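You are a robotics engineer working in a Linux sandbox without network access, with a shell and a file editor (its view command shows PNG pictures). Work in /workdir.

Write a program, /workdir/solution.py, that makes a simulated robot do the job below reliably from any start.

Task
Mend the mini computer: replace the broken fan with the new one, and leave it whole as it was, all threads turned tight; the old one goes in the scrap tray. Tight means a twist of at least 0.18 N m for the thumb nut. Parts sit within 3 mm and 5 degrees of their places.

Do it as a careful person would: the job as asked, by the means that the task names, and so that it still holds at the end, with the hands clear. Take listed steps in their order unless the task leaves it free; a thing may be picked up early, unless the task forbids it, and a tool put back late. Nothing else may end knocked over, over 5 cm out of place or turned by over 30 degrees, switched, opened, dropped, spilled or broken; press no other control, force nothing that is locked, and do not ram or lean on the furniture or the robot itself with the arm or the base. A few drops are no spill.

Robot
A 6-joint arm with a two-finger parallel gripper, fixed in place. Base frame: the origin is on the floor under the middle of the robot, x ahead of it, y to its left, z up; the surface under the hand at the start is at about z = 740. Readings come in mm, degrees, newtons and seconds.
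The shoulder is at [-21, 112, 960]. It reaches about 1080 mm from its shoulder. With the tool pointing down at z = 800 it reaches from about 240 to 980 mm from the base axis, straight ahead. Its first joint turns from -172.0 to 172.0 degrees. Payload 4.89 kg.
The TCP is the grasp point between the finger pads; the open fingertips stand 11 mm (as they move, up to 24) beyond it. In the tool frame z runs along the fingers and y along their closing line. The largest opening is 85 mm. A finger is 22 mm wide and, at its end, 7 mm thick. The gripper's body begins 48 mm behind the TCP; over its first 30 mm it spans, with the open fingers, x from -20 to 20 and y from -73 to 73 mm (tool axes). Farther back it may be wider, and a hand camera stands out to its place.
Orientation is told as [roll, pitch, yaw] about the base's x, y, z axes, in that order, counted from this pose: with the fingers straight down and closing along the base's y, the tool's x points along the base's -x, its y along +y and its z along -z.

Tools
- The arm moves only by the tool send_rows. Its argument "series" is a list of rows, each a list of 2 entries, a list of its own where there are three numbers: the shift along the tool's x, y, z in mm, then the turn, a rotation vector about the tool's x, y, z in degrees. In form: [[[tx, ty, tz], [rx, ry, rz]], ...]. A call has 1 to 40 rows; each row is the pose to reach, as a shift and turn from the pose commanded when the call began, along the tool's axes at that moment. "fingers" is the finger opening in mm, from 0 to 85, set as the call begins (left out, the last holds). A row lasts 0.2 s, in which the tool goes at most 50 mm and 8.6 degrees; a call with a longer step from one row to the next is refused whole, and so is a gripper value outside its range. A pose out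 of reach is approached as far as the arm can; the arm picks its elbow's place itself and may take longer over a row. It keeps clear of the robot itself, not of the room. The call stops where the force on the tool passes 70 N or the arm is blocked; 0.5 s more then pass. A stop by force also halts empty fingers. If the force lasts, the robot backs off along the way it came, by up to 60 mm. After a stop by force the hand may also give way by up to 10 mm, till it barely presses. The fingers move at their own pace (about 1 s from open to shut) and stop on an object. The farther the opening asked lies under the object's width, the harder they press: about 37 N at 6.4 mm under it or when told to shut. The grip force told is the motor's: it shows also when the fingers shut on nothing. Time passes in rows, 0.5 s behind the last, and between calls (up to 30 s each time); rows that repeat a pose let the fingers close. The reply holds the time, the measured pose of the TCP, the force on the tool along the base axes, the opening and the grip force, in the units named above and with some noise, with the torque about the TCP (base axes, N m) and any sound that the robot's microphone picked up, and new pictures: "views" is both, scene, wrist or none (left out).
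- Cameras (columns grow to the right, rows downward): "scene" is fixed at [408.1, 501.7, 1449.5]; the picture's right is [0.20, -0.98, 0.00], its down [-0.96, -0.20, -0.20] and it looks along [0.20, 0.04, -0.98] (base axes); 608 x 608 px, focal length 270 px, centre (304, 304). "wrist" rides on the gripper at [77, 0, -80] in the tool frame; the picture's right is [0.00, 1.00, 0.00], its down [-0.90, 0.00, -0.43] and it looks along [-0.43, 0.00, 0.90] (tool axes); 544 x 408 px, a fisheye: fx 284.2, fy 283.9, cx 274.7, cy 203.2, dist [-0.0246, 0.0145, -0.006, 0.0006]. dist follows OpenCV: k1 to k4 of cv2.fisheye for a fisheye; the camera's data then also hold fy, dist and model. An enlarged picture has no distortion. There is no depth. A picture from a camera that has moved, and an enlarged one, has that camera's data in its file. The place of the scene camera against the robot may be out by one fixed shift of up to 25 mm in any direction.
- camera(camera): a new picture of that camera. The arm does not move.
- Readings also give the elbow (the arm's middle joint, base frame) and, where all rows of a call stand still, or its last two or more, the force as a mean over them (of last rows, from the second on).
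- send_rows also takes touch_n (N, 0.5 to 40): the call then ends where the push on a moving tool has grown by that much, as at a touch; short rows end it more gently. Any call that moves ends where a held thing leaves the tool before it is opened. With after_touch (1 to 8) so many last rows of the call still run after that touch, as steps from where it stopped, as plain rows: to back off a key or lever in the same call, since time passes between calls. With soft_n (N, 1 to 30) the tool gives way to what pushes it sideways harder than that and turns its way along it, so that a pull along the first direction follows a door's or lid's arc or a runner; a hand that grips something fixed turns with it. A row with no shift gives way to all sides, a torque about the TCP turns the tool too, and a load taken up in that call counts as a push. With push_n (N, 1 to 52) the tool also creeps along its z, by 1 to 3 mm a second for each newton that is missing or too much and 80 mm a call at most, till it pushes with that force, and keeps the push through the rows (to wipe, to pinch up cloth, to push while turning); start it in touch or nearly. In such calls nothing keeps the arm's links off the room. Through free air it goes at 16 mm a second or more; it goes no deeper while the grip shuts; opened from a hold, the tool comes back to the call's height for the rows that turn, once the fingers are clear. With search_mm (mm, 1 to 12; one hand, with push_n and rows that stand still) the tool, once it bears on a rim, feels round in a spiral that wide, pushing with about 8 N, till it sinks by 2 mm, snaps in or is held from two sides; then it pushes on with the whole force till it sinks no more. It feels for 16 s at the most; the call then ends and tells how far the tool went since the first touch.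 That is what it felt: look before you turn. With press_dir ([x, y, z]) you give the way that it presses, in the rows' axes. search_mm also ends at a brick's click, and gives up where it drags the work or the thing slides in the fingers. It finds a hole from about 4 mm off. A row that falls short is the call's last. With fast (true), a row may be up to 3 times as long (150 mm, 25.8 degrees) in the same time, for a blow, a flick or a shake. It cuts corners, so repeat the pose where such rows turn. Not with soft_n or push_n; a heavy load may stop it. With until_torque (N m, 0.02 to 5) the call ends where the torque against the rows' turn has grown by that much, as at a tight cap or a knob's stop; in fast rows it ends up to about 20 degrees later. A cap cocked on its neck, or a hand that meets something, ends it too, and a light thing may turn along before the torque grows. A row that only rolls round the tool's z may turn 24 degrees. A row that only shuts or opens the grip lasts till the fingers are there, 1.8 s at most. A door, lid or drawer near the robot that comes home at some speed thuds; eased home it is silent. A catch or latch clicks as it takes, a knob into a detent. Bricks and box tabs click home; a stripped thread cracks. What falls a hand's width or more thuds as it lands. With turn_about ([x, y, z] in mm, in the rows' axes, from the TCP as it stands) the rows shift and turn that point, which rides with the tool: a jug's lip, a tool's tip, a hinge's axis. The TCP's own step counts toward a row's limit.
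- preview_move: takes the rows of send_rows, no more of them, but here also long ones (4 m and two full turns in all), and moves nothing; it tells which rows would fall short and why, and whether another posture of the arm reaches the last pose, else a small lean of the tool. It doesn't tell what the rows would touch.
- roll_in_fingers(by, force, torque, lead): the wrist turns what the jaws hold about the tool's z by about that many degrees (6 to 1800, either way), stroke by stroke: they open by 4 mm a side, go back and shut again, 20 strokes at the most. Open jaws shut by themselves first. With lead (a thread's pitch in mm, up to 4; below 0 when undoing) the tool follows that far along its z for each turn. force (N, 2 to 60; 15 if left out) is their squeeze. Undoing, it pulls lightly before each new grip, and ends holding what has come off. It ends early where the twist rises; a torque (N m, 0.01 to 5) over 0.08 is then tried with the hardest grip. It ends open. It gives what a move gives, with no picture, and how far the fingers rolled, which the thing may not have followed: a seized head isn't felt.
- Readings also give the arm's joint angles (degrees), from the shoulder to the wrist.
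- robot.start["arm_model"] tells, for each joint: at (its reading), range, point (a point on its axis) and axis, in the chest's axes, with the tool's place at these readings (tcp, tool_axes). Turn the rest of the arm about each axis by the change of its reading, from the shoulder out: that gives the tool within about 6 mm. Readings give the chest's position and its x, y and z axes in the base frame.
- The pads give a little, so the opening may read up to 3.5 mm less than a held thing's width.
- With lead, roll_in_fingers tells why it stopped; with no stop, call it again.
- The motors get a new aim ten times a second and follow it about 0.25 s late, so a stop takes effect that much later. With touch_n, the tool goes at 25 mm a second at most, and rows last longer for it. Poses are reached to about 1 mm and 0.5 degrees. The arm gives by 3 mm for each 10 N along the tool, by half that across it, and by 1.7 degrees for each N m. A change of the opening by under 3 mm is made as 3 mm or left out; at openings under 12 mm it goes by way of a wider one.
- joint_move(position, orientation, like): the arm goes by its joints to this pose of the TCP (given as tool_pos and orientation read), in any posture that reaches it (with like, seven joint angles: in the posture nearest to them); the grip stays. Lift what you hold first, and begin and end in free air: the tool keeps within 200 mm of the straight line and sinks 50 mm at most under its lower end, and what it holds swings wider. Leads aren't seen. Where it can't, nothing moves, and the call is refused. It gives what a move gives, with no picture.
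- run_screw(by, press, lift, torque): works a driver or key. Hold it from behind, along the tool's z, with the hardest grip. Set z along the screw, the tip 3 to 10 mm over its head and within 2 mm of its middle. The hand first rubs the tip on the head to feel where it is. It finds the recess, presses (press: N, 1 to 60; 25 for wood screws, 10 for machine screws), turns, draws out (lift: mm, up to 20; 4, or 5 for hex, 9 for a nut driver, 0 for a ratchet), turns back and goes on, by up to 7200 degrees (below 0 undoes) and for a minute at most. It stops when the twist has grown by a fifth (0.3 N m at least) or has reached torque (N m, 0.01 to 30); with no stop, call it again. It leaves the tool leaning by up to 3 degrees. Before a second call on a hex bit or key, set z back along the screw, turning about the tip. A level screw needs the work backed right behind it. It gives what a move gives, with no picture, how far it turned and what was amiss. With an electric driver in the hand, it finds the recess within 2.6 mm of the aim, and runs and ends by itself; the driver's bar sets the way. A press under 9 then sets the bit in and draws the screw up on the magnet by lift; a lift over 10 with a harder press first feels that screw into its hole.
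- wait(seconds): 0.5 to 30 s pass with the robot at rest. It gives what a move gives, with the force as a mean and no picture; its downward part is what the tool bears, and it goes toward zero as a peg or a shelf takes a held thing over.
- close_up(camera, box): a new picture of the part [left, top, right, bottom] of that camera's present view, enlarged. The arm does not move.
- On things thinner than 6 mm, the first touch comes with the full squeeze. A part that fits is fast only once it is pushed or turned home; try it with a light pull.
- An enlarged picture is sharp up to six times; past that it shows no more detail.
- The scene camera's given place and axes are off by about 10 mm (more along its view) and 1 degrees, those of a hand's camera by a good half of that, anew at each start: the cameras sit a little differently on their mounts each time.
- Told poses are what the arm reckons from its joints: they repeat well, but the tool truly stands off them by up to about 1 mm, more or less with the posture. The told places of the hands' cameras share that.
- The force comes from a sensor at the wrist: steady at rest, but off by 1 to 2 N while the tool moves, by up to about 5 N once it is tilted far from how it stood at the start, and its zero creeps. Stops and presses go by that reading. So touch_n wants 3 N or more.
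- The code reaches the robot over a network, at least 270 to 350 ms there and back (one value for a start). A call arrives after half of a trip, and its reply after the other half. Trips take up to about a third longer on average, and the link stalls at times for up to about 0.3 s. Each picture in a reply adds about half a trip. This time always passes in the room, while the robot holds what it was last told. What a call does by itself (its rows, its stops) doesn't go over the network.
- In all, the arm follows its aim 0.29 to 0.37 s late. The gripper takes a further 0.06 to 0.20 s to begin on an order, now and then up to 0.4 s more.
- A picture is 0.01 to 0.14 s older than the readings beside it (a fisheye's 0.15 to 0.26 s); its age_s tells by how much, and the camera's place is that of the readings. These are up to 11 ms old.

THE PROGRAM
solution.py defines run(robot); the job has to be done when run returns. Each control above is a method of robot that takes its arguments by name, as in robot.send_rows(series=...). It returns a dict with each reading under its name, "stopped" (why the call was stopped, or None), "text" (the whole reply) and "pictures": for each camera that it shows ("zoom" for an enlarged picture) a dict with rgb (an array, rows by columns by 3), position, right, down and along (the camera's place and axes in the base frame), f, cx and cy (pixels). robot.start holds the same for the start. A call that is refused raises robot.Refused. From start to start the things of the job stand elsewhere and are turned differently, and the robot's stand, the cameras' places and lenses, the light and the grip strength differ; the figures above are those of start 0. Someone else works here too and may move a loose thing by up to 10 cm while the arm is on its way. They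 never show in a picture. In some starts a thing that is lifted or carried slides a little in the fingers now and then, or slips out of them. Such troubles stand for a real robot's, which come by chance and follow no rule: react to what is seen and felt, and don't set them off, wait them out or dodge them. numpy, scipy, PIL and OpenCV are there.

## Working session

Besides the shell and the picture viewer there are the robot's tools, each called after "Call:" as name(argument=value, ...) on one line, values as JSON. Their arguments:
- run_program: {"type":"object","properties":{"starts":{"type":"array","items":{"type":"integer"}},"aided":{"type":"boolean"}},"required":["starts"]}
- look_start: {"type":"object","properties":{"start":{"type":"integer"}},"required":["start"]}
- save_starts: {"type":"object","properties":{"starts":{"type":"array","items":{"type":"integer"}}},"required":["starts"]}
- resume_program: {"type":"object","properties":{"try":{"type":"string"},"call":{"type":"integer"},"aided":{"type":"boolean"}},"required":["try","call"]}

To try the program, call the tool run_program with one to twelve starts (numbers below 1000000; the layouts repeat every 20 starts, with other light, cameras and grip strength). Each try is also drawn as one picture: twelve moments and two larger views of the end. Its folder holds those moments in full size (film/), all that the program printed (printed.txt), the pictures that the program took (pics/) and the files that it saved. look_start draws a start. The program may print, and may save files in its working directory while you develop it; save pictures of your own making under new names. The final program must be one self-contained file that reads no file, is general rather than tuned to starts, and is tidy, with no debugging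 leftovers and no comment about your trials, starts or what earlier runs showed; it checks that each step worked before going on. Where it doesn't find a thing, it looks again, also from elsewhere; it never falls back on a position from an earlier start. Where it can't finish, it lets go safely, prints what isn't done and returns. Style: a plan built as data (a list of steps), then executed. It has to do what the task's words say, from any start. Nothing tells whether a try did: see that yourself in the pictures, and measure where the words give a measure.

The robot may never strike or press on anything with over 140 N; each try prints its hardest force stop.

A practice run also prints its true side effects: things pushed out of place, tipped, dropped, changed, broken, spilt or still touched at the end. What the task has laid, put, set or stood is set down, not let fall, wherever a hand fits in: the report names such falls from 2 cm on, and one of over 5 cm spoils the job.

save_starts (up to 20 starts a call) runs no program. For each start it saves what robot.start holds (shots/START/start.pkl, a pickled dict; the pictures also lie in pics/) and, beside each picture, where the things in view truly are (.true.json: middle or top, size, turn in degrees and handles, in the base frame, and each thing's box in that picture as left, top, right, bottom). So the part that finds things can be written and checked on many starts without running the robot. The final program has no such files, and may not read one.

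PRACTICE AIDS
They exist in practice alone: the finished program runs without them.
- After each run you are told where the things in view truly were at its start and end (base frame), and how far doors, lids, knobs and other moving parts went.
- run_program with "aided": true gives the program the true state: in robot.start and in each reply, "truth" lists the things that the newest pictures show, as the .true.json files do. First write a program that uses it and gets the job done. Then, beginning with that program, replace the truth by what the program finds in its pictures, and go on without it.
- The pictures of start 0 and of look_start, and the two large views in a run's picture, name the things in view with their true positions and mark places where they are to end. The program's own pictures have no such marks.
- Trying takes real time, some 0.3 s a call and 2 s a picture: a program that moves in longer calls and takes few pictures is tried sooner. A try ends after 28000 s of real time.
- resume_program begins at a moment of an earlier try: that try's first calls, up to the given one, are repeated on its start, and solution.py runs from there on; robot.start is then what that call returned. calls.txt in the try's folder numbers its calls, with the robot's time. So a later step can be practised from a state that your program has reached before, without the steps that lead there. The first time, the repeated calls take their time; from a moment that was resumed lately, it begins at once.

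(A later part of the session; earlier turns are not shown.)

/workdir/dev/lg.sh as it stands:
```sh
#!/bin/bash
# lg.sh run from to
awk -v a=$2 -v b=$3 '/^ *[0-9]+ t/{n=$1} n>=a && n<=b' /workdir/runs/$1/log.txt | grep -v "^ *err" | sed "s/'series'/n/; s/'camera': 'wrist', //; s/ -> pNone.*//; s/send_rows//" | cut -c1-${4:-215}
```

```bash
cd /workdir && dev/lg.sh 020_start7 189 195; echo ....10; dev/lg.sh 020_start10 245 262; echo ....12;  dev/lg.sh 020_start12 163 178 150; echo ....14; dev/lg.sh 020_start14 203 222
```

```text
 189 t417.5  {n: 7, 'fingers': 69, 'end': [-44.0, -147.9, -1.3, 0.2, -1.0, 0.3]} -> p[682.3, 102.0, 856.3] o[-0.2, 0.1, 0.4] F[-0.5, 0.5, -1.3] T[-0.07, -0.05, 0.01] w68.8 g0.1 j-3.3 
 190 tNone close_up {'box': [201, 100, 339, 274]}
        true new fan (638.0, 250.0, 765.0) 90.0 0
      refine DUCT [682.48, 103.1, 740.19, 0.0, 0.0, 0.16] 1.0 hand: [0.39, 1.51, -116.1, 0.2, -0.1, -0.24]
 191 t419.9  {n: 5, 'end': [0.1, 0.1, 58.8, -0.0, 0.0, 0.1]} -> p[682.1, 103.0, 798.1] o[0.1, 0.0, 0.0] F[-0.5, -0.1, -0.7] T[-0.01, -0.07, 0.01] w68.8 g0.1 j-2.9 
 192 t421.2  {n: 2, 'end': [-0.3, 0.1, 1.7, 0.1, 0.0, -0.1]} -> p[681.8, 103.0, 796.1] o[0.1, 0.0, 0.0] F[-0.2, 0.1, -0.9] T[-0.01, -0.04, 0.0] w68.8 g0.1 j-2.9 
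 193 t422.5  {n: 2, 'end': [-0.5, 0.1, 1.1, 0.1, 0.0, -0.1]} -> p[683.5, 103.1, 795.1] o[0.1, 0.0, 0.0] F[-0.9, 0.4, -1.0] T[-0.06, -0.11, 0.0] w68.8 g0.1 j-2.9 
 194 t424.7  {n: 9, 'touch_n': 4, 'end': [-0.0, 0.1, 30.0, 0.0, -0.0, -0.0]} -> p[683.3, 102.7, 774.3] o[0.0, 0.0, 0.0] F[-0.6, 0.2, 0.1] T[-0.08, -0.04, 0.0] w69.2 g0.2 j-2.9 stopped in row 7: the force on the tool
TROUBLE Trouble("the arm was stopped: stopped in row 7: the force on the tool changed by as much as was asked; the commanded pose now lies on the row's line, as far along as the tool got")
 195 t429.0  {n: 17, 'touch_n': 5, 'end': [0.0, -0.2, -81.9, 0.0, -0.0, -0.0]} -> p[682.7, 102.8, 856.6] o[0.0, 0.0, 0.5] F[-0.5, -0.1, -1.5] T[0.01, -0.08, 0.0] w68.8 g0.1 j-3.4 
....10
 245 t533.9  {n: 9, 'end': [188.9, 140.2, 0.0, -0.0, -0.0, -0.1]} -> p[638.2, 250.8, 856.0] o[0.1, 0.0, -90.0] F[-0.2, 0.7, -0.2] T[-0.1, -0.03, -0.02] w18.1 g35.8 j101.2 
 246 tNone close_up {'box': [121, 49, 440, 328]}
        true red brace (638.0, 251.0, 834.0) -90.0 0
      refine CASE [638.74, 250.13, 739.9, -0.0, 0.0, -0.0] 0.91 hand: [0.67, 0.34, -116.1, -0.0, 0.1, 90.0]
 247 tNone close_up {'box': [247, 59, 328, 365]}
      refine BRACE [638.23, 250.99, 829.68, 0.25, 0.3, 90.06] 0.85 hand: [-0.19, -0.02, -26.32, 0.35, 0.3, -179.94]
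 248 t536.5  {n: 4, 'end': [-0.1, 0.4, 13.3, -0.4, 0.3, 0.1]} -> p[638.6, 250.0, 843.5] o[0.2, 0.4, -90.0] F[0.3, 0.4, -0.3] T[-0.06, 0.03, 0.0] w18.1 g35.6 j101.0 
 249 tNone close_up {'box': [247, 58, 327, 365]}
        true red brace (638.0, 250.0, 822.0) -90.0 0
      refine BRACE [638.42, 250.41, 818.68, 0.62, -1.37, 90.22] 0.81 hand: [-0.23, -0.26, -24.83, 0.82, -0.97, -179.79]
 250 t538.7  {n: 4, 'end': [0.5, -0.0, 9.1, -0.5, -1.3, 0.2]} -> p[639.1, 250.7, 833.8] o[0.7, -1.0, -90.1] F[-0.1, 0.2, -0.4] T[-0.03, 0.0, -0.02] w18.1 g35.4 j101.6 
 251 t540.0  {n: 2, 'end': [-0.2, -0.3, 1.4, -0.1, 0.0, 0.1]} -> p[638.7, 250.2, 832.2] o[0.7, -1.0, -90.1] F[0.0, 0.9, 0.3] T[-0.12, 0.01, -0.01] w18.1 g35.6 j101.6 
 252 t541.4  {n: 2, 'end': [0.1, -0.1, 1.1, -0.1, 0.0, 0.1]} -> p[638.5, 250.0, 831.0] o[0.7, -1.0, -90.5] F[0.1, 0.4, -0.3] T[-0.06, 0.02, -0.01] w18.1 g34.6 j102.1 
 253 t542.8  {n: 17, 'touch_n': 3, 'end': [0.3, -0.4, 20.9, 0.0, 0.0, -0.0]} -> p[638.6, 249.9, 829.5] o[0.7, -1.0, -90.5] F[-0.3, 0.8, -0.4] T[-0.11, -0.03, -0.01] w18.1 g35.5 j102.1 stopped in row 3: the force on 
TROUBLE Trouble('the brace stopped 16.4 mm over its seat')
 254 t545.5  {n: 9, 'touch_n': 5, 'end': [-0.4, 0.5, -26.4, 0.0, 0.0, -0.0]} -> p[638.5, 250.1, 856.6] o[0.7, -1.0, -90.6] F[-0.1, 0.1, -1.0] T[-0.01, -0.01, -0.02] w18.1 g35.7 j102.1 
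 255 t547.3  {n: 4, 'end': [0.2, 0.3, 0.0, 1.0, 0.9, -0.2]} -> p[639.0, 250.8, 856.3] o[0.1, -0.2, -90.1] F[0.2, 0.2, -0.7] T[-0.02, 0.03, -0.02] w18.1 g34.9 j101.3 
 256 tNone close_up {'box': [121, 49, 439, 327]}
        true red brace (639.0, 251.0, 835.0) -90.0 0
      refine CASE [638.2, 250.12, 739.89, -0.0, 0.0, -0.06] 0.9 hand: [0.27, -1.0, -116.41, 0.2, 0.1, 90.04]
 257 tNone close_up {'box': [245, 58, 328, 365]}
      refine BRACE [638.78, 251.0, 830.43, 1.87, 0.18, 90.02] 0.92 hand: [-0.29, -0.26, -25.86, 1.97, -0.02, -179.88]
 258 t549.9  {n: 4, 'end': [-0.5, -1.1, 13.8, -2.0, -0.0, -0.0]} -> p[637.8, 250.2, 843.0] o[2.0, 0.1, -90.0] F[-0.4, 0.7, 0.3] T[-0.09, -0.04, -0.01] w18.1 g35.6 j101.3 
 259 tNone close_up {'box': [246, 58, 327, 365]}
        true red brace (638.0, 251.0, 821.0) -90.0 2
      refine BRACE [638.41, 250.46, 817.03, 0.47, -0.07, 90.11] 0.87 hand: [-0.21, -0.29, -25.98, 2.47, 0.03, -179.89]
 260 t552.2  {n: 4, 'end': [0.1, -0.5, 7.5, -0.5, 0.1, -0.0]} -> p[637.4, 250.1, 835.4] o[2.5, -0.1, -90.0] F[0.3, 0.6, -0.1] T[-0.08, 0.05, -0.01] w18.1 g35.4 j101.4 
 261 t553.5  {n: 2, 'end': [-0.1, -0.1, 1.7, 0.0, 0.1, 0.1]} -> p[637.4, 250.1, 833.4] o[2.5, -0.1, -90.0] F[-0.3, 0.1, 0.5] T[-0.01, -0.03, -0.01] w18.1 g35.2 j101.4 
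 262 t554.8  {n: 2, 'end': [-0.1, -0.1, 1.2, 0.0, 0.1, 0.1]} -> p[637.7, 250.1, 831.9] o[2.5, -0.1, -90.5] F[-0.5, 0.5, 0.5] T[-0.07, -0.05, -0.01] w18.1 g34.4 j101.9 
....12
 163 tNone close_up {'box': [146, 93, 385, 271]}
        true broken fan (679.0, 527.0, 837.0) -13.0 0
      refine TRAY [678.31, 523.35, 739.82, -0.0, -0.0, -13.12] 0.52 hand: [-3.72, -1.61, -115.77, -0.2, -0.1, -89.92]
 164 t379.0  {n: 3, 'end': [-0.0, -0.0, 0.0, 0.0, 0.0, 57.7]} -> p[677.8, 526.7, 855.5] o[0.0, -0.1, 19.4] F[0.4, -0.8, -1.1] T[0.11, 0.07, 0.0] w50.0
 165 t381.1  {n: 6, 'end': [47.2, 16.4, -24.0, 0.0, 0.0, 19.1]} -> p[627.6, 526.4, 879.5] o[-0.1, 0.0, 0.2] F[0.4, -0.9, -0.4] T[0.14, 0.08, -0.01] w5
 166 tNone camera {'camera': 'wrist'}
        true broken fan (629.0, 526.0, 860.0) -90.0 0
      refine TRAY [660.96, 343.3, 739.81, -0.0, -0.0, 0.37] 0.53 hand: [32.72, -182.97, -140.01, 0.1, -0.0, 0.17]
      refine TRAY [649.08, 343.2, 739.81, -0.0, 0.0, 0.12] 0.4 hand: [20.84, -183.03, -140.01, 0.1, 0.0, -0.08]
      refine TRAY [610.03, 384.33, 739.81, -0.0, 0.0, -86.87] 0.34 hand: [-18.06, -141.77, -139.94, 0.01, 0.1, -87.07]
      refine TRAY [607.38, 343.17, 739.81, -0.0, -0.0, 0.03] 0.43 hand: [-20.86, -182.91, -140.01, 0.1, -0.0, -0.17]
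      refine TRAY [672.18, 328.02, 739.81, 0.0, 0.0, -88.71] 0.49 hand: [43.88, -198.29, -140.04, 0.0, 0.1, -88.91]
 167 t384.5  {n: 6, 'end': [100.8, -4.8, 0.0, 0.0, 0.0, -0.0]} -> p[527.0, 522.0, 879.7] o[-0.1, 0.0, 0.2] F[0.6, -0.6, -0.9] T[0.1, 0.12, 0.0] w50.0 
 168 tNone camera {'camera': 'wrist'}
        true broken fan (529.0, 521.0, 861.0) -90.0 0
      refine TRAY [713.13, 507.98, 739.81, -0.0, 0.0, 87.46] 0.54 hand: [186.08, -14.42, -139.92, 0.0, -0.1, 87.26]
      refine TRAY [688.21, 513.48, 739.81, 0.0, -0.0, 76.67] 0.86 hand: [161.18, -8.83, -139.91, 0.02, -0.1, 76.47]
      refine TRAY [680.57, 525.2, 739.81, 0.0, 0.0, -13.25] 0.95 hand: [153.58, 2.91, -139.89, 0.1, 0.02, -13.45]
      refine TRAY [704.59, 509.85, 739.81, -0.0, -0.0, 77.55] 0.6 hand: [177.55, -12.52, -139.91, 0.02, -0.1, 77.35]
      refine TRAY [713.67, 529.53, 739.81, -0.0, 0.0, 87.81] 0.51 hand: [186.69, 7.12, -139.88, 0.0, -0.1, 87.61]
      refine TRAY [712.85, 498.8, 739.81, -0.0, 0.0, 87.06] 0.53 hand: [185.77, -23.61, -139.93, 0.01, -0.1, 86.86]
TROUBLE Trouble('the tray was not where it had been')
 169 t387.0  {n: 2, 'end': [0.0, 0.0, 0.0, 0.0, 0.0, -37.6]} -> p[527.1, 521.8, 879.3] o[-0.1, 0.0, 37.7] F[-0.1, -1.7, -0.7] T[0.26, 0.02, 0.0] w50.0
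 170 t389.6  {n: 8, 'end': [-124.2, -90.5, 24.0, 0.0, 0.0, -39.1]} -> p[681.0, 525.9, 856.0] o[-0.1, 0.1, 76.8] F[0.0, -0.5, -0.5] T[0.06, 0.04, 0.0] 
 171 tNone close_up {'box': [148, 94, 386, 272]}
        true broken fan (682.0, 526.0, 837.0) -13.0 0
      refine TRAY [678.16, 523.28, 739.81, 0.0, -0.0, -13.08] 0.5 hand: [-3.0, 2.37, -116.19, 0.1, 0.1, -89.88]
 172 t391.9  {n: 3, 'end': [0.0, 0.0, 0.0, 0.0, 0.0, 57.7]} -> p[680.8, 526.2, 855.8] o[0.2, -0.2, 19.4] F[0.2, -0.6, -0.3] T[0.08, 0.06, 0.0] w50.0 g
 173 t394.1  {n: 6, 'end': [47.2, 16.4, -24.0, 0.0, 0.0, 19.1]} -> p[630.5, 526.0, 879.5] o[0.2, 0.2, 0.0] F[0.4, -0.9, -0.7] T[0.14, 0.08, 0.0] w50.0
 174 tNone camera {'camera': 'wrist'}
        true broken fan (632.0, 525.0, 860.0) -90.0 0
      refine TRAY [661.35, 343.27, 739.81, -0.0, -0.0, 0.51] 0.54 hand: [31.34, -183.21, -138.94, -0.2, -0.2, 0.51]
      refine TRAY [649.58, 342.11, 739.81, -0.0, 0.0, -1.5] 0.36 hand: [19.57, -184.37, -138.98, -0.19, -0.2, -1.5]
      refine TRAY [709.32, 522.99, 739.81, 0.0, 0.0, 0.0] 0.0 hand: [79.31, -3.49, -139.41, -0.2, -0.2, 0.0]
      refine TRAY [608.06, 385.81, 739.81, 0.0, 0.0, -88.9] 0.35 hand: [-21.96, -140.68, -139.28, 0.2, -0.2, -88.9]
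      refine TRAY [672.29, 526.22, 739.81, 0.0, 0.0, -15.03] 0.54 hand: [42.28, -0.27, -139.55, -0.14, -0.24, -15.03]
 175 t397.4  {n: 6, 'end': [103.6, -4.2, 0.0, 0.0, 0.0, -0.0]} -> p[527.3, 521.9, 879.9] o[-0.2, 0.1, 0.0] F[0.4, -0.9, -0.1] T[0.15, 0.08, -0.01] w50
 176 tNone camera {'camera': 'wrist'}
        true broken fan (529.0, 521.0, 857.0) -90.0 1
      refine TRAY [704.0, 519.12, 739.81, -0.0, 0.0, -5.73] 0.46 hand: [176.95, -2.29, -139.79, 0.21, -0.08, -5.73]
      refine TRAY [688.17, 513.36, 739.81, 0.0, -0.0, 76.51] 0.85 hand: [161.12, -8.05, -139.84, -0.05, -0.22, 76.51]
      refine TRAY [678.8, 525.55, 739.81, 0.0, -0.0, -13.13] 0.99 hand: [151.74, 4.14, -139.81, 0.22, -0.05, -13.13]
      refine TRAY [701.37, 505.41, 739.81, -0.0, 0.0, 92.6] 0.49 hand: [174.32, -16.01, -139.85, -0.11, -0.2, 92.6]
      refine TRAY [603.47, 509.92, 739.81, 0.0, 0.0, 90.0] 0.0 hand: [76.41, -11.49, -140.0, -0.1, -0.2, 90.0]
      refine TRAY [678.14, 520.31, 739.81, 0.0, 0.0, -7.99] 0.55 hand: [151.09, -1.1, -139.83, 0.21, -0.07, -7.99]
TROUBLE Trouble('the tray was not where it had been')
 177 t399.8  {n: 2, 'end': [0.0, 0.0, 0.0, 0.0, 0.0, -38.1]} -> p[527.4, 521.8, 879.6] o[-0.1, 0.1, 38.2] F[0.4, -0.9, -0.1] T[0.14, 0.09, 0.0] w50.0 
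 178 t402.4  {n: 8, 'end': [-122.3, -90.1, 24.0, 0.0, 0.0, -38.8]} -> p[678.7, 526.7, 855.7] o[0.0, -0.2, 76.6] F[-0.2, -0.6, -0.7] T[0.08, -0.01, 0.0
....14
 203 t463.9  {n: 4, 'end': [0.0, -0.0, 7.6, 0.0, -0.0, 0.0]} -> p[660.0, 351.0, 802.8] o[0.3, 0.0, 0.2] F[-0.5, -0.6, 0.3] T[0.06, -0.08, 0.0] w58.8 g37.3 j19.0 
 204 t465.3  {n: 2, 'end': [-0.1, -0.2, 1.2, 0.2, -0.0, 0.2]} -> p[660.5, 350.4, 801.6] o[-0.2, 0.1, -0.2] F[-1.1, -0.1, 0.7] T[0.0, -0.16, -0.01] w58.8 g36.9 j19.4 
 205 t466.9  {n: 2, 'end': [0.3, 0.2, 1.2, -0.1, -0.1, -0.1]} -> p[660.4, 350.3, 800.7] o[-0.2, 0.1, -0.2] F[-0.9, -0.3, 0.7] T[0.04, -0.12, -0.01] w58.8 g36.3 j19.4 
 206 t470.2  {n: 16, 'touch_n': 3, 'end': [0.0, 0.0, 20.5, -0.0, 0.0, 0.0]} -> p[659.7, 350.4, 787.8] o[-0.2, 0.1, -0.2] F[-0.5, -0.7, 1.6] T[0.12, -0.09, 0.0] w58.8 g36.8 j19.4 stopped in row 12: the force on the t
 207 t471.9  {n: 7, 'touch_n': 5, 'end': [0.0, 0.0, 7.9, -0.0, 0.0, 0.0]} -> p[659.9, 350.4, 787.8] o[-0.1, 0.1, -0.2] F[0.1, -0.6, 2.6] T[0.11, -0.04, -0.01] w58.8 g36.7 j19.4 stopped in row 4: the force on the too
 208 t473.8  {n: 7, 'touch_n': 7, 'end': [0.0, 0.0, 7.9, -0.0, 0.0, 0.0]} -> p[659.9, 350.5, 787.8] o[-0.1, 0.1, -0.2] F[0.2, -0.5, 2.7] T[0.11, -0.01, 0.0] w58.8 g37.1 j19.4 stopped in row 5: the force on the tool 
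TROUBLE Trouble('the air duct stopped 4.9 mm over its seat')
 209 t478.2  {n: 17, 'touch_n': 5, 'end': [-0.1, -0.1, -68.4, -0.0, 0.0, 0.0]} -> p[659.6, 350.2, 856.1] o[-0.2, 0.1, -0.2] F[-0.9, -0.3, 0.2] T[0.04, -0.13, -0.02] w58.8 g36.6 j19.4 
 210 t480.1  {n: 4, 'end': [-0.2, -0.1, 0.0, -0.1, 0.1, -0.1]} -> p[659.6, 350.2, 856.1] o[-0.2, 0.1, -0.2] F[-0.9, -0.4, 0.2] T[0.05, -0.13, -0.02] w58.8 g36.6 j19.4 
 211 tNone close_up {'box': [107, 49, 432, 285]}
        true blue air duct (660.0, 350.0, 836.0) -90.0 0
      refine CASE [637.13, 350.42, 740.16, 0.0, -0.0, 0.13] 0.99 hand: [-22.27, 0.55, -115.98, 0.2, -0.1, 0.33]
 212 tNone close_up {'box': [156, 124, 369, 356]}
      refine DUCT [659.54, 349.91, 827.54, -0.17, 0.32, -0.04] 0.98 hand: [-0.01, -0.19, -28.56, 0.03, 0.22, 0.16]
      refine DUCT [659.66, 349.87, 827.47, -0.2, 0.11, -0.02] 0.98 hand: [0.11, -0.23, -28.63, 0.0, 0.01, 0.18]
 213 t483.2  {n: 5, 'end': [0.3, -0.1, 41.9, -0.0, -0.0, -0.0]} -> p[659.5, 350.1, 814.4] o[-0.2, 0.1, -0.2] F[-0.1, -0.6, 0.4] T[0.08, -0.02, 0.02] w58.8 g36.5 j19.4 
 214 tNone close_up {'box': [160, 123, 366, 350]}
        true blue air duct (660.0, 350.0, 792.0) -90.0 0
      refine DUCT [659.37, 349.83, 783.04, -0.16, 0.47, -0.02] 0.99 hand: [-0.07, -0.16, -31.36, 0.04, 0.37, 0.18]
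      refine DUCT [659.56, 349.82, 783.04, -0.2, 0.11, -0.02] 0.9 hand: [0.11, -0.17, -31.36, 0.0, 0.01, 0.18]
 215 t485.7  {n: 4, 'end': [-0.0, -0.1, 4.9, -0.0, 0.0, -0.0]} -> p[659.6, 350.3, 809.3] o[-0.2, 0.1, -0.2] F[-0.6, -0.2, 0.9] T[0.02, -0.09, 0.0] w58.8 g36.6 j19.4 
 216 t487.1  {n: 2, 'end': [-0.1, 0.2, 1.1, -0.1, -0.1, -0.1]} -> p[659.5, 350.0, 808.2] o[0.0, -0.1, 0.2] F[-0.7, -0.7, 0.4] T[0.1, -0.1, 0.0] w58.8 g36.9 j19.0 
 217 t488.6  {n: 2, 'end': [-0.2, 0.4, 1.2, -0.0, 0.1, 0.2]} -> p[660.3, 350.8, 806.7] o[0.0, -0.1, 0.2] F[-1.0, -1.0, 0.5] T[0.14, -0.15, 0.01] w58.8 g37.1 j19.0 
 218 t492.6  {n: 16, 'touch_n': 3, 'end': [0.0, -0.1, 20.6, -0.0, -0.0, -0.0]} -> p[660.1, 350.2, 791.0] o[0.0, -0.1, 0.2] F[-0.3, -0.3, 1.0] T[0.07, -0.05, 0.0] w58.8 g37.2 j19.0 stopped in row 16: the force on the
 219 t494.3  {n: 4, 'touch_n': 5, 'end': [0.0, -0.0, 4.5, -0.0, -0.0, -0.0]} -> p[660.1, 350.9, 790.9] o[0.0, -0.1, 0.2] F[-1.1, -0.7, 1.3] T[0.08, -0.17, 0.01] w58.8 g36.9 j19.0 stopped in row 4: the force on the t
 220 t496.1  {n: 4, 'touch_n': 7, 'end': [0.0, -0.0, 4.4, -0.0, -0.0, -0.0]} -> p[660.1, 350.9, 790.9] o[0.0, -0.1, 0.2] F[-0.7, -0.2, 1.7] T[0.01, -0.12, 0.0] w58.8 g37.3 j19.1 stopped in row 4: the force on the to
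 221 t498.7  {n: 8, 'touch_n': 24, 'end': [0.0, -0.0, 10.0, -0.0, -0.0, -0.0]} -> p[660.6, 351.1, 790.1] o[0.0, -0.1, 0.2] F[-5.2, -2.2, 20.5] T[-0.01, 0.1, 0.04] w58.8 g37.2 j19.0 
 222 t501.3  {n: 1, 'fingers': 69.0, 'end': [0.0, 0.0, 0.0, -0.0, -0.0, -0.0]} -> p[660.3, 351.1, 790.6] o[0.0, -0.1, 0.2] F[-1.04, -0.53, 0.9] T[0.06, -0.17, 0.0] w69.2 g0.0 j19.0 
```

```bash
cd /workdir && wc -l src/*.py dev/*.py && cat src/a_core.py
```

```text
  536 src/a_core.py
  548 src/b_job.py
   43 src/c_run.py
  108 dev/base.py
    9 dev/build.py
    7 dev/ed.py
   14 dev/held.py
   63 dev/log.py
   25 dev/m1.py
   11 dev/m2.py
   14 dev/m3.py
   24 dev/m4.py
   37 dev/m5.py
  111 dev/meas.py
   23 dev/off.py
    4 dev/r1.py
   10 dev/r2.py
   19 dev/r3.py
   14 dev/r4.py
   20 dev/r5.py
   34 dev/t1.py
   11 dev/t2.py
   20 dev/t3.py
   15 dev/t4.py
   16 dev/view.py
 1736 total
"""Replace the broken fan of the mini computer and leave the computer whole.

The parts are found by fitting models of their edges to pictures from the wrist camera, which is
first calibrated on the computer itself.  Lengths are in mm, angles in degrees, forces in N.
A pose is a 4 x 4 matrix.  The frame of a thing has its origin in the middle of its underside.
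The frame of the hand has its origin at the TCP, z up the fingers and y along their closing line.
"""
import itertools
import math

import cv2
import numpy as np
from numpy.lib.stride_tricks import sliding_window_view
from numpy.linalg import inv, norm
from scipy.spatial.transform import Rotation

BENCH_Z = 740.0         # rough height of the bench; the true one is felt
PITCH = 1.0             # of the studs' thread
STUD_Y, STUD_TOP = 68.0, 64.4
TRAVEL = 116.0          # height of the TCP over the bench at which a load clears everything
REACH, WRIST = 895.0, 240.0     # of the upright hand from the first axis; from the TCP to the wrist
SNUG, TIGHT = 0.1, 0.3     # N m, at which a nut has met the brace, and to which it is tightened
ATTEMPTS = 6
TOOL_AXES = np.diag([-1.0, 1.0, -1.0])      # the tool's axes in the frame of the hand


class Trouble(Exception):
    """An attempt has failed; the step may be tried again."""


class Stuck(Exception):
    """The job cannot go on."""


# ---------------------------------------------------------------------------------------- poses

def pose(x=0.0, y=0.0, z=0.0, roll=0.0, pitch=0.0, yaw=0.0):
    matrix = np.eye(4)
    matrix[:3, :3] = Rotation.from_euler("xyz", [roll, pitch, yaw], degrees=True).as_matrix()
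    matrix[:3, 3] = x, y, z
    return matrix


def numbers(matrix):
    """x, y, z, roll, pitch and yaw of a pose."""
    return np.r_[matrix[:3, 3], Rotation.from_matrix(matrix[:3, :3]).as_euler("xyz", degrees=True)]


def apply(matrix, points):
    return points @ matrix[:3, :3].T + matrix[:3, 3]


def raised(matrix, height):
    return pose(z=height) @ matrix


def levelled(matrix, z):
    return pose(*matrix[:2, 3], z, yaw=yaw_of(matrix))


def yaw_of(matrix):
    return math.degrees(math.atan2(matrix[1, 0], matrix[0, 0]))


def tilt_of(matrix):
    return math.degrees(math.acos(np.clip(matrix[2, 2], -1, 1)))


def wrap(angle, period=360.0):
    return (angle + period / 2) % period - period / 2


# --------------------------------------------------------------------------------------- shapes

def box(x0, x1, y0, y1):
    (x0, x1), (y0, y1) = sorted((x0, x1)), sorted((y0, y1))
    return np.array([(x0, y0), (x1, y0), (x1, y1), (x0, y1)], float)


def oblong(length, width):
    return box(-length / 2, length / 2, -width / 2, width / 2)


def bevelled(length, width, bevel):
    x, y = length / 2, width / 2
    half = np.array([(x - bevel, -y), (x, bevel - y), (x, y - bevel), (x - bevel, y)])
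    return np.r_[half, -half]


def disc(radius, x=0.0, y=0.0, sides=24):
    """A regular polygon whose flats lie at that radius."""
    angle = (np.arange(sides) + 0.5) * 2 * np.pi / sides
    return np.c_[np.cos(angle), np.sin(angle)] * radius / math.cos(math.pi / sides) + (x, y)


class Solid:
    """An upright convex prism, kept as its bounding planes."""

    def __init__(self, outline, low, high):
        side = np.roll(outline, -1, 0) - outline
        outward = np.c_[side[:, 1], -side[:, 0]] / norm(side, axis=1)[:, None]
        self.normals = np.r_[np.c_[outward, np.zeros(len(side))], [(0, 0, 1), (0, 0, -1)]]
        self.offsets = np.r_[(outward * outline).sum(1), high, -low]
        self.corners = np.array([(x, y, z) for x, y in outline for z in (low, high)])

    def distance(self, points):
        return (points @ self.normals.T - self.offsets).max(-1)

    def hides(self, eye, points, grow):
        """Whether the prism, grown by so much, lies between the eye and each point."""
        room = self.offsets + grow - self.normals @ eye
        rate = (points - eye) @ self.normals.T
        meet = room / np.where(np.abs(rate) < 1e-9, 1e-9, rate)
        enter = np.where(rate <= -1e-9, meet, 0).max(1)
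        leave = np.where(rate > -1e-9, meet, 1).min(1)
        return enter < np.minimum(leave, 1)


class Shape:
    """What a thing looks like: its edges, its solid body, its symmetry and its colour."""

    def __init__(self, lines, solids, symmetry=360, tint=None, spots=(), spacing=4.0):
        points, tangents = [], []
        for outline, z in lines:
            for start, end in zip(outline, np.roll(outline, -1, 0)):
                count = max(1, round(norm(end - start) / spacing))
                for share in (np.arange(count) + 0.5) / count:
                    points.append((*(start + share * (end - start)), z))
                    tangents.append((*(end - start) / norm(end - start), 0))
        self.points, self.tangents = np.array(points), np.array(tangents)
        self.lines, self.prisms, self.solids = lines, solids, [Solid(*solid) for solid in solids]
        covered = [solid.hides(np.array([0, 0, 1e4]), self.points, -0.25) for solid in self.solids]
        self.upper = np.flatnonzero(~np.any(covered, 0) & (self.points[:, 2] > 0))
        self.corners = np.concatenate([solid.corners for solid in self.solids])
        self.height = self.corners[:, 2].max()
        self.radius = norm(self.corners[:, :2], axis=1).max()
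        self.symmetry, self.tint, self.spots = symmetry, tint, np.array(spots, float)


def is_red(r, g, b):
    return (r > 1.5 * g) & (r > 1.3 * b)


def is_blue(r, g, b):
    return (b > 1.5 * r) & (b > 1.15 * g)


def is_orange(r, g, b):
    return (r > 1.25 * g) & (r > 1.7 * b)


def is_yellow(r, g, b):
    return (g > 1.6 * b) & (r > 0.95 * g) & (r < 1.7 * g)


def is_grey(r, g, b):
    return np.maximum.reduce([r, g, b]) < 1.7 * np.minimum.reduce([r, g, b])


def block(outline, height):
    """The edges of a prism that stands on z = 0."""
    return [(outline, height), (outline, 0)]


def walls(length, width, thickness, height):
    x, y = length / 2, width / 2
    return [(outline, 0, height) for s in (-1, 1) for outline in
            (box(-x, x, s * y, s * (y - thickness)), box(s * x, s * (x - thickness), -y, y))]


def fan_shape(tint):
    return Shape(block(oblong(50, 50), 15) + [(disc(23.4, sides=36), 15), (disc(10.3), 14.3)],
                 [(oblong(50, 50), 0, 15)], 90, tint,
                 [(x, y, 14.3) for x, y in disc(5, sides=6)], spacing=3)


SIDES = (-1, 1)
NUT = Shape([(disc(12.56, sides=12), 14), (disc(12.56, sides=12), 4), (disc(3.25), 14)],
            [(disc(12.56, sides=12), 4, 14), (disc(6, sides=6), 0, 4)],
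            30, is_grey, [(x, y, 14) for x, y in disc(8, sides=6)], spacing=2)
BRACE = Shape(block(oblong(160, 18), 8) + [(disc(3.63, s * STUD_Y), 8) for s in SIDES],
              [(oblong(160, 18), 0, 8)], 180, is_red, [(x, 0, 8) for x in range(-50, 51, 10)])
CADDY = Shape([(oblong(159.6, 55.8), 3.4), (oblong(76.8, 53.6), 11.8)]
              + [(box(-33, 33, s * 11.5, s * 24.5), 11.8) for s in SIDES]
              + [(disc(3.7, s * STUD_Y), 12) for s in SIDES],
              [(oblong(159.6, 55.8), 0, 3.4), (oblong(76.8, 53.6), 0, 11.8)]
              + [(disc(7, s * STUD_Y, sides=8), 0, 12) for s in SIDES],
              180, is_grey, [(x, s * 10, 11.8) for x in (-30, 0, 30) for s in SIDES])
DUCT = Shape(block(oblong(104.6, 59), 18)
             + [(box(x - 2.4, x + 2.4, -17.9, 17.9), 18) for x in (-37.85, -27.85, -17.85, -7.85)],
             [(oblong(104.6, 59), 0, 18)], 360, is_blue,
             [(x, s * 24, 18) for x in (-40, -20, 0, 20, 40) for s in SIDES])
OLD_FAN, NEW_FAN = fan_shape(is_grey), fan_shape(is_orange)
TRAY = Shape([(bevelled(119, 99, 5), 30), (bevelled(114, 94, 4), 30)], walls(119, 99, 2.5, 30), 180,
             is_yellow, [(s * 45, y, 4) for y in (-30, 0, 30) for s in SIDES], spacing=5)
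CASE = Shape([(oblong(180, 180), 25.8), (oblong(174.3, 174.3), 25.8), (box(-32.7, 79, -32.55, 32.55), 17.7)]
             + [(box(-75.85, -50.2, s * 8.15, s * 75.8), 10.4) for s in SIDES]
             + [(box(-70.2, -56.8, s * (y - 5.7), s * (y + 5.7)), 10.9)
                for y in (18.5, 34.5, 50.5, 66.5) for s in SIDES]
             + [(disc(3, x, s * 72, sides=12), 13.8) for x in (50, 60, 70) for s in SIDES],
             walls(180, 180, 2.85, 25.8)
             + [(oblong(180, 180), 0, 7), (box(-32.7, 79, -32.55, 32.55), 0, 17.7), (box(29, 79, -26, 26), 0, 33)]
             + [(disc(5, 0, s * STUD_Y, sides=6), 0, 36.4) for s in SIDES]
             + [(disc(3, 0, s * STUD_Y, sides=6), 0, STUD_TOP) for s in SIDES])


def assembled(parts):
    """The shape of the case with these parts in their seats."""
    def moved(outline, seat):
        return outline @ seat[:2, :2].T + seat[:2, 3]

    lines = [(moved(outline, part.seat), z + part.seat[2, 3])
             for part in parts if part.shape is not NUT for outline, z in part.shape.lines]
    solids = [(moved(outline, part.seat), low + part.seat[2, 3], high + part.seat[2, 3])
              for part in parts for outline, low, high in part.shape.prisms]
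    return Shape(CASE.lines + lines, CASE.prisms + solids, 360, is_red,
                 [(0, y, 56.4) for y in range(-40, 41, 10)])


def finger_reach(opening):
    """How far the fingertips stand beyond the TCP; they swing on links as they close."""
    return math.sqrt(57.5 ** 2 - (opening / 2 - 5.5) ** 2) - 33.4


def hand_solids(opening):
    """The pads, the links behind them and the body of the gripper."""
    tip, y = -finger_reach(opening), opening / 2
    return [Solid(box(-20, 20, -73, 73), 48, 140)] + [Solid(*solid) for s in SIDES for solid in (
        (box(-11, 11, s * y, s * (y + 7.5)), tip, tip + 38),
        (box(-8, 8, s * (y + 7), s * (y + 14)), tip + 10, tip + 38),
        (box(-14, 14, s * (y + 5), s * (y + 24)), tip + 28, tip + 55),
        (box(-20, 20, s * (y + 2), s * max(y + 30, 62)), tip + 45, 50))]


class Thing:
    """A thing of the job and what is known of its whereabouts."""

    def __init__(self, name, shape, seat=None, width=0.0, grip_height=0.0, lead_in=0.0):
        self.name, self.shape = name, shape
        self.seat = seat                    # its place, in the frame of the case
        self.width = width                  # between the faces that are gripped
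        self.grip_height = grip_height      # of the fingertips over its underside
        self.lead_in = lead_in              # over its seat, where it first meets what guides it
        self.pose = None                    # in the base frame, while that is known
        self.seated = False
        self.turns = 0.0                    # by which a nut stands undone

    def opening(self):
        """Of the fingers, as they come down round it or let it go."""
        return self.width + 10


# --------------------------------------------------------------------------------------- vision

class View:
    """A picture, and the pose of the camera that took it (x right, y down, z along)."""

    def __init__(self, picture, camera, hand=None, opening=0.0):
        self.lens, self.camera, self.hand, self.opening = picture, camera, hand, opening
        self.image = cv2.GaussianBlur(picture["rgb"].astype(np.float32), (0, 0), 0.9)

    def project(self, points, camera=None):
        return project(self.lens, self.camera if camera is None else camera, points)

    def sample(self, pixels):
        pixels = pixels.astype(np.float32)
        return cv2.remap(self.image, pixels[..., 0], pixels[..., 1], cv2.INTER_LINEAR,
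                         borderMode=cv2.BORDER_REPLICATE)

    def shows(self, points, bodies=()):
        """Which points lie in the picture, clear of the hand and of the (solids, pose, grow) bodies."""
        pixels = self.project(points)
        size = np.array(self.image.shape[1::-1])
        ahead = apply(inv(self.camera), points)
        seen = ((pixels > 3) & (pixels < size - 4)).all(1) & (ahead[:, 2] > 0.53 * norm(ahead, axis=1))
        if self.hand is not None:
            bodies = [*bodies, (hand_solids(self.opening), self.hand, 0.7)]
        for solids, place, grow in bodies:
            eye, local = apply(inv(place), self.camera[:3, 3]), apply(inv(place), points)
            for solid in solids:
                seen &= ~solid.hides(eye, local, grow)
        return seen

    def scale(self, point):
        """Pixels to the mm at a point."""
        return norm(self.project(point + self.camera[:3, 0]) - self.project(point))

    def edges(self, points, tangents, reach):
        """The nearest clear edge across each model edge: its pixel, the normal, and if there is one."""
        pixels = self.project(points)
        along = self.project(points + 0.1 * tangents) - pixels
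        along /= norm(along, axis=1)[:, None] + 1e-9
        across = np.c_[-along[:, 1], along[:, 0]]
        steps = np.arange(-math.ceil(reach) - 1, math.ceil(reach) + 1.25, 0.5)
        line = pixels[:, None] + steps[None, :, None] * across[:, None]
        profile = np.mean([self.sample(line + k * along[:, None]) for k in (-2, 0, 2)], 0)
        slope = norm(profile[:, 2:] - profile[:, :-2], axis=2)
        before, middle, after, steps = slope[:, :-2], slope[:, 1:-1], slope[:, 2:], steps[2:-2]
        merit = np.minimum(middle, 20) * np.exp(-(steps / reach) ** 2) * ((middle > before) & (middle >= after))
        best = np.arange(len(points)), merit.argmax(1)
        bend = np.minimum(before[best] - 2 * middle[best] + after[best], -1e-6)
        shift = steps[best[1]] + 0.25 * np.clip((before[best] - after[best]) / bend, -1, 1)
        return pixels + shift[:, None] * across, across, (merit[best] > 0) & (middle[best] > 3)


def project(lens, camera, points):
    local = (points - camera[:3, 3]) @ camera[:3, :3]
    if "dist" in lens:
        off_axis = np.hypot(local[..., 0], local[..., 1]) + 1e-9
        angle = np.arctan2(off_axis, local[..., 2])
        factor = angle * np.polyval([*lens["dist"][::-1], 1], angle ** 2) / off_axis
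    else:
        factor = 1 / np.maximum(local[..., 2], 1e-3)
    return np.stack([lens["cx"] - 0.5 + lens["f"] * factor * local[..., 0],
                     lens["cy"] - 0.5 + lens.get("fy", lens["f"]) * factor * local[..., 1]], -1)


def camera_of(picture):
    """The pose that a picture tells for its camera."""
    camera = np.eye(4)
    axes = np.array([picture["right"], picture["down"], picture["along"]], float).T
    camera[:3, :3], camera[:3, 3] = Rotation.from_matrix(axes).as_matrix(), picture["position"]
    return camera


def plane_grid(place, half, step, z=0.0):
    """Points of a square grid, so many steps to each side, in a plane of that frame."""
    x, y = np.meshgrid(*[np.arange(-half, half + 1) * step] * 2, indexing="ij")
    return apply(place, np.stack([x, y, np.full(x.shape, z)], -1))


def edge_field(view, grid):
    """Edge directions on a grid, as complex numbers of twice the angle and of size up to one."""
    flat = view.sample(view.project(grid))
    slope = (cv2.Sobel(flat, cv2.CV_32F, 0, 1) + 1j * cv2.Sobel(flat, cv2.CV_32F, 1, 0)) / 8
    field = (slope ** 2).sum(2)
    field = (field / (np.abs(field) + 16)).astype(np.complex64)
    return cv2.GaussianBlur(field.view(np.float32).reshape(*field.shape, 2), (0, 0), 0.9).view(np.complex64)[..., 0]


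def match(view, shape, guess, radius, turn, step, count=1):
    """Slide and turn a shape in the plane of the guess; the best (score, pose) pairs."""
    upper = shape.upper[::max(1, len(shape.upper) // 150)]
    points, tangents = shape.points[upper], shape.tangents[upper]
    levels, level = np.unique(np.round(points[:, 2] / step / 2) * step * 2, return_inverse=True)
    slide, margin = math.ceil(radius / step), math.ceil(shape.radius / step) + 1
    fields = [edge_field(view, plane_grid(guess, slide + margin, step, points[level == k, 2].mean()))
              for k in range(len(levels))]
    windows = sliding_window_view(np.array(fields), (2 * slide + 1,) * 2, axis=(1, 2))
    turn = min(turn, shape.symmetry / 2)
    yaws = np.linspace(-turn, turn, 2 * math.ceil(math.radians(turn) * shape.radius / step / 2) + 1)
    scores = []
    for yaw in yaws:
        cells = np.round(apply(pose(yaw=yaw), points)[:, :2] / step).astype(int) + margin
        along = apply(pose(yaw=yaw), tangents)
        weights = -(along[:, 0] - 1j * along[:, 1]).astype(np.complex64) ** 2 / len(points)
        scores.append(np.tensordot(weights, windows[level, cells[:, 0], cells[:, 1]], 1).real)
    score, best_yaw = np.max(scores, 0), yaws[np.argmax(scores, 0)]
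    found, apart = [], math.ceil(6 / step)
    for _ in range(count):
        i, j = np.unravel_index(score.argmax(), score.shape)
        found.append((score[i, j], guess @ pose((i - slide) * step, (j - slide) * step, yaw=best_yaw[i, j])))
        score[max(0, i - apart):i + apart + 1, max(0, j - apart):j + apart + 1] = -1
    return found


def solve(residuals, start, doubt, tolerance):
    """Robust least squares, in which the unknowns are drawn to zero by their doubt."""
    values = np.array(start, float)
    for _ in range(4):
        errors = residuals(values)
        slopes = np.array([residuals(values + nudge) - errors for nudge in np.eye(len(values)) * 0.01]).T / 0.01
        weights = 1 / (tolerance ** 2 + errors ** 2) / 4
        values -= np.linalg.solve(slopes.T @ (slopes * weights[:, None]) + np.diag(doubt ** -2.0),
                                  slopes.T @ (errors * weights) + values / doubt ** 2)
    return values


def refine(view, shape, guess, doubt, bodies=(), reach=2.5):
    """Draw a shape's edges onto those of the picture; its pose and the share of them that agree."""
    doubt, change, place = np.array(doubt, float), np.zeros(6), guess
    scale = view.scale(guess[:3, 3])
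    for share in (1, 0.6, 0.35, 0.2, 0.1):
        seen = view.shows(apply(place, shape.points), [*bodies, (shape.solids, place, -0.25)])
        if seen.sum() < max(20, 0.15 * len(seen)):
            return place, 0.0
        points, span = shape.points[seen], max(2.0, reach * share * scale)
        pixels, across, clear = view.edges(apply(place, points), shape.tangents[seen] @ place[:3, :3].T, span)

        def residuals(values):
            return ((view.project(apply(guess @ pose(*values), points)) - pixels) * across).sum(1)[clear]

        change = solve(residuals, change, doubt, span / 4)
        place = guess @ pose(*change)
    agreement = (np.abs(residuals(change)) < max(0.9, 0.25 * scale)).sum()
    return place, agreement / max(len(points), 0.35 * len(shape.upper))


def has_tint(view, shape, place, bodies=()):
    if shape.tint is None:
        return True
    spots = apply(place, shape.spots)
    spots = spots[view.shows(spots, bodies)]
    return len(spots) > 1 and shape.tint(*view.sample(view.project(spots)[None])[0].T).mean() > 0.5


# ------------------------------------------------------------------------------------------ arm

class Arm:
    """Moves the hand through poses in the base frame, and takes its pictures."""

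    def __init__(self, robot):
        self.robot, self.reading = robot, robot.start
        self.aim = self.hand()                          # the pose last commanded
        self.lens = robot.start["pictures"]["wrist"]
        self.mount = inv(self.hand()) @ camera_of(self.lens)
        self.wrist_range = robot.start["arm_model"]["range"][-1][1] - 7
        self.first_axis = np.array(robot.start["arm_model"]["point"][0][:2]) + robot.start["chest position"][:2]

    def hand(self):
        return pose(*self.reading["tool_pos"], *self.reading["orientation"])

    def opening(self):
        return self.reading["grip_width"]

    def wrist(self, place):
        """The angle that the last joint will have at a pose."""
        bearing = [math.degrees(math.atan2(p[1, 3], p[0, 3])) for p in (self.hand(), place)]
        turn = yaw_of(self.hand()) - yaw_of(place) + bearing[1] - bearing[0]
        return wrap(self.reading["joint angles"][-1] + turn)

    def follow(self, path, **options):
        """Go through the poses, one to a row; tells whether the end was reached."""
        rows = []
        for place in path:
            step = inv(self.aim) @ place
            turn = Rotation.from_matrix(step[:3, :3]).as_rotvec(degrees=True)
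            rows.append([(TOOL_AXES @ step[:3, 3]).tolist(), (TOOL_AXES @ turn).tolist()])
        self.reading = self.robot.send_rows(series=rows, **options)
        if not self.reading["stopped"]:
            self.aim = path[-1]
            return True
        start, way, hand = self.aim, path[-1][:3, 3] - self.aim[:3, 3], self.hand()
        self.aim = hand.copy()
        if norm(way) > 1 and np.allclose(start[:3, :3], path[-1][:3, :3], atol=0.01):
            self.aim = pose(*way * (way @ (hand - start)[:3, 3]) / (way @ way)) @ start
        return False

    def within_reach(self, place):
        """The pose, leant about the TCP as far as it takes to reach it."""
        outward = place[:2, 3] - self.first_axis
        lean = math.asin(np.clip((norm(outward) - REACH) / WRIST, 0, 0.4))
        leant = place.copy()
        axis = np.array([outward[1], -outward[0], 0]) / norm(outward)
        leant[:3, :3] = Rotation.from_rotvec(lean * axis).as_matrix() @ place[:3, :3]
        return leant

    def way_to(self, place):
        """The change of the pose's numbers, turning the way round that the wrist allows."""
        change = numbers(place) - numbers(self.aim)
        turn = self.reading["joint angles"][-1] - self.wrist(place)
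        change[5] = turn + wrap(change[5] - turn)
        return change

    def go(self, place, **options):
        """Go straight to a pose, through what should be free air."""
        change = self.way_to(place)
        spare = abs(change[5]) - 8 * (norm(change[:3]) / 40 + 1)
        if spare > 24 and tilt_of(self.aim) < 3:
            self.must(self.spin(math.copysign(spare, change[5]), **options))
            change = self.way_to(place)
        rows = max(1, math.ceil(norm(change[:3]) / 40), math.ceil(norm(change[3:]) / 8))
        shares = np.r_[0.35 / rows, (np.arange(1, rows + 1) - 0.3) / rows, 1, 1]
        path = [pose(*numbers(self.aim) + share * change) for share in shares]
        for first in range(0, len(path), 40):
            self.must(self.follow(path[first:first + 40], **options))

    def must(self, arrived):
        if not arrived:
            raise Trouble("the arm was stopped: " + self.reading["stopped"])

    def creep(self, rise, force, slow=8.0, **options):
        """Move straight up or down until that force is felt; tells whether it went all the way.

        The steps are short over the last so many mm of a way down and the first of a way up.
        """
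        slow = min(slow, abs(rise))
        short, rest = math.ceil(slow / 1.3), abs(rise) - slow
        long = math.ceil(rest / 5)
        steps = [slow / max(short, 1)] * short + [rest / max(long, 1)] * long
        heights = np.cumsum(steps if rise > 0 else steps[::-1]) * np.sign(rise)
        return self.follow([raised(self.aim, height) for height in heights], touch_n=force, **options)

    def settle(self, place):
        """Come down onto a pose in short steps, and take out the arm's offset on the way."""
        self.go(raised(place, 2.4))
        for height in (1.2, 0):
            offset = numbers(inv(self.hand()) @ raised(place, height + 1.2))
            aim = raised(self.aim @ pose(*0.7 * offset), -1.2)
            self.must(self.follow([aim, aim]))

    def spin(self, angle, rise=0.0, step=24.0, **options):
        """Turn the hand about its own axis, anticlockwise from above, after the fingers have moved."""
        rows = math.ceil(abs(angle) / step)
        first = 0 if "fingers" in options else 1
        return self.follow([self.aim @ pose(z=rise * k / rows, yaw=angle * k / rows)
                            for k in range(first, rows + 1)], **options)

    def stroke(self, way):
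        """How far the wrist can spin that way (1 is anticlockwise), in whole eighths of a turn."""
        return way * 45 * math.floor((self.wrist_range + way * self.reading["joint angles"][-1]) / 45)

    def grip(self, opening):
        self.follow([self.aim], fingers=float(np.clip(opening, 0, 85)))

    def force(self):
        """The upward force on the hand."""
        return self.reading["contact_force"][2]

    def twist(self):
        """The anticlockwise torque on the hand."""
        return self.reading["torque"][2]

    def look(self, points=None, margin=10.0):
        """A picture from the resting hand: the whole view, or a close-up of the points."""
        if points is None:
            picture = self.robot.camera(camera="wrist")["pictures"]["wrist"]
        else:
            around = np.concatenate([points + (x, y, 0) for x, y in oblong(2 * margin, 2 * margin)])
            pixels = project(self.lens, self.hand() @ self.mount, around)
            size = np.array(self.lens["rgb"].shape[1::-1])
            low = np.clip(pixels.min(0), size * 0.12, size * 0.75)
            high = np.clip(pixels.max(0), low + 40, size * 0.9)
            reply = self.robot.close_up(camera="wrist", box=[round(v) for v in (*low, *high)])
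            picture = reply["pictures"]["zoom"]
        return View(picture, self.hand() @ self.mount, self.hand(), self.opening())
```

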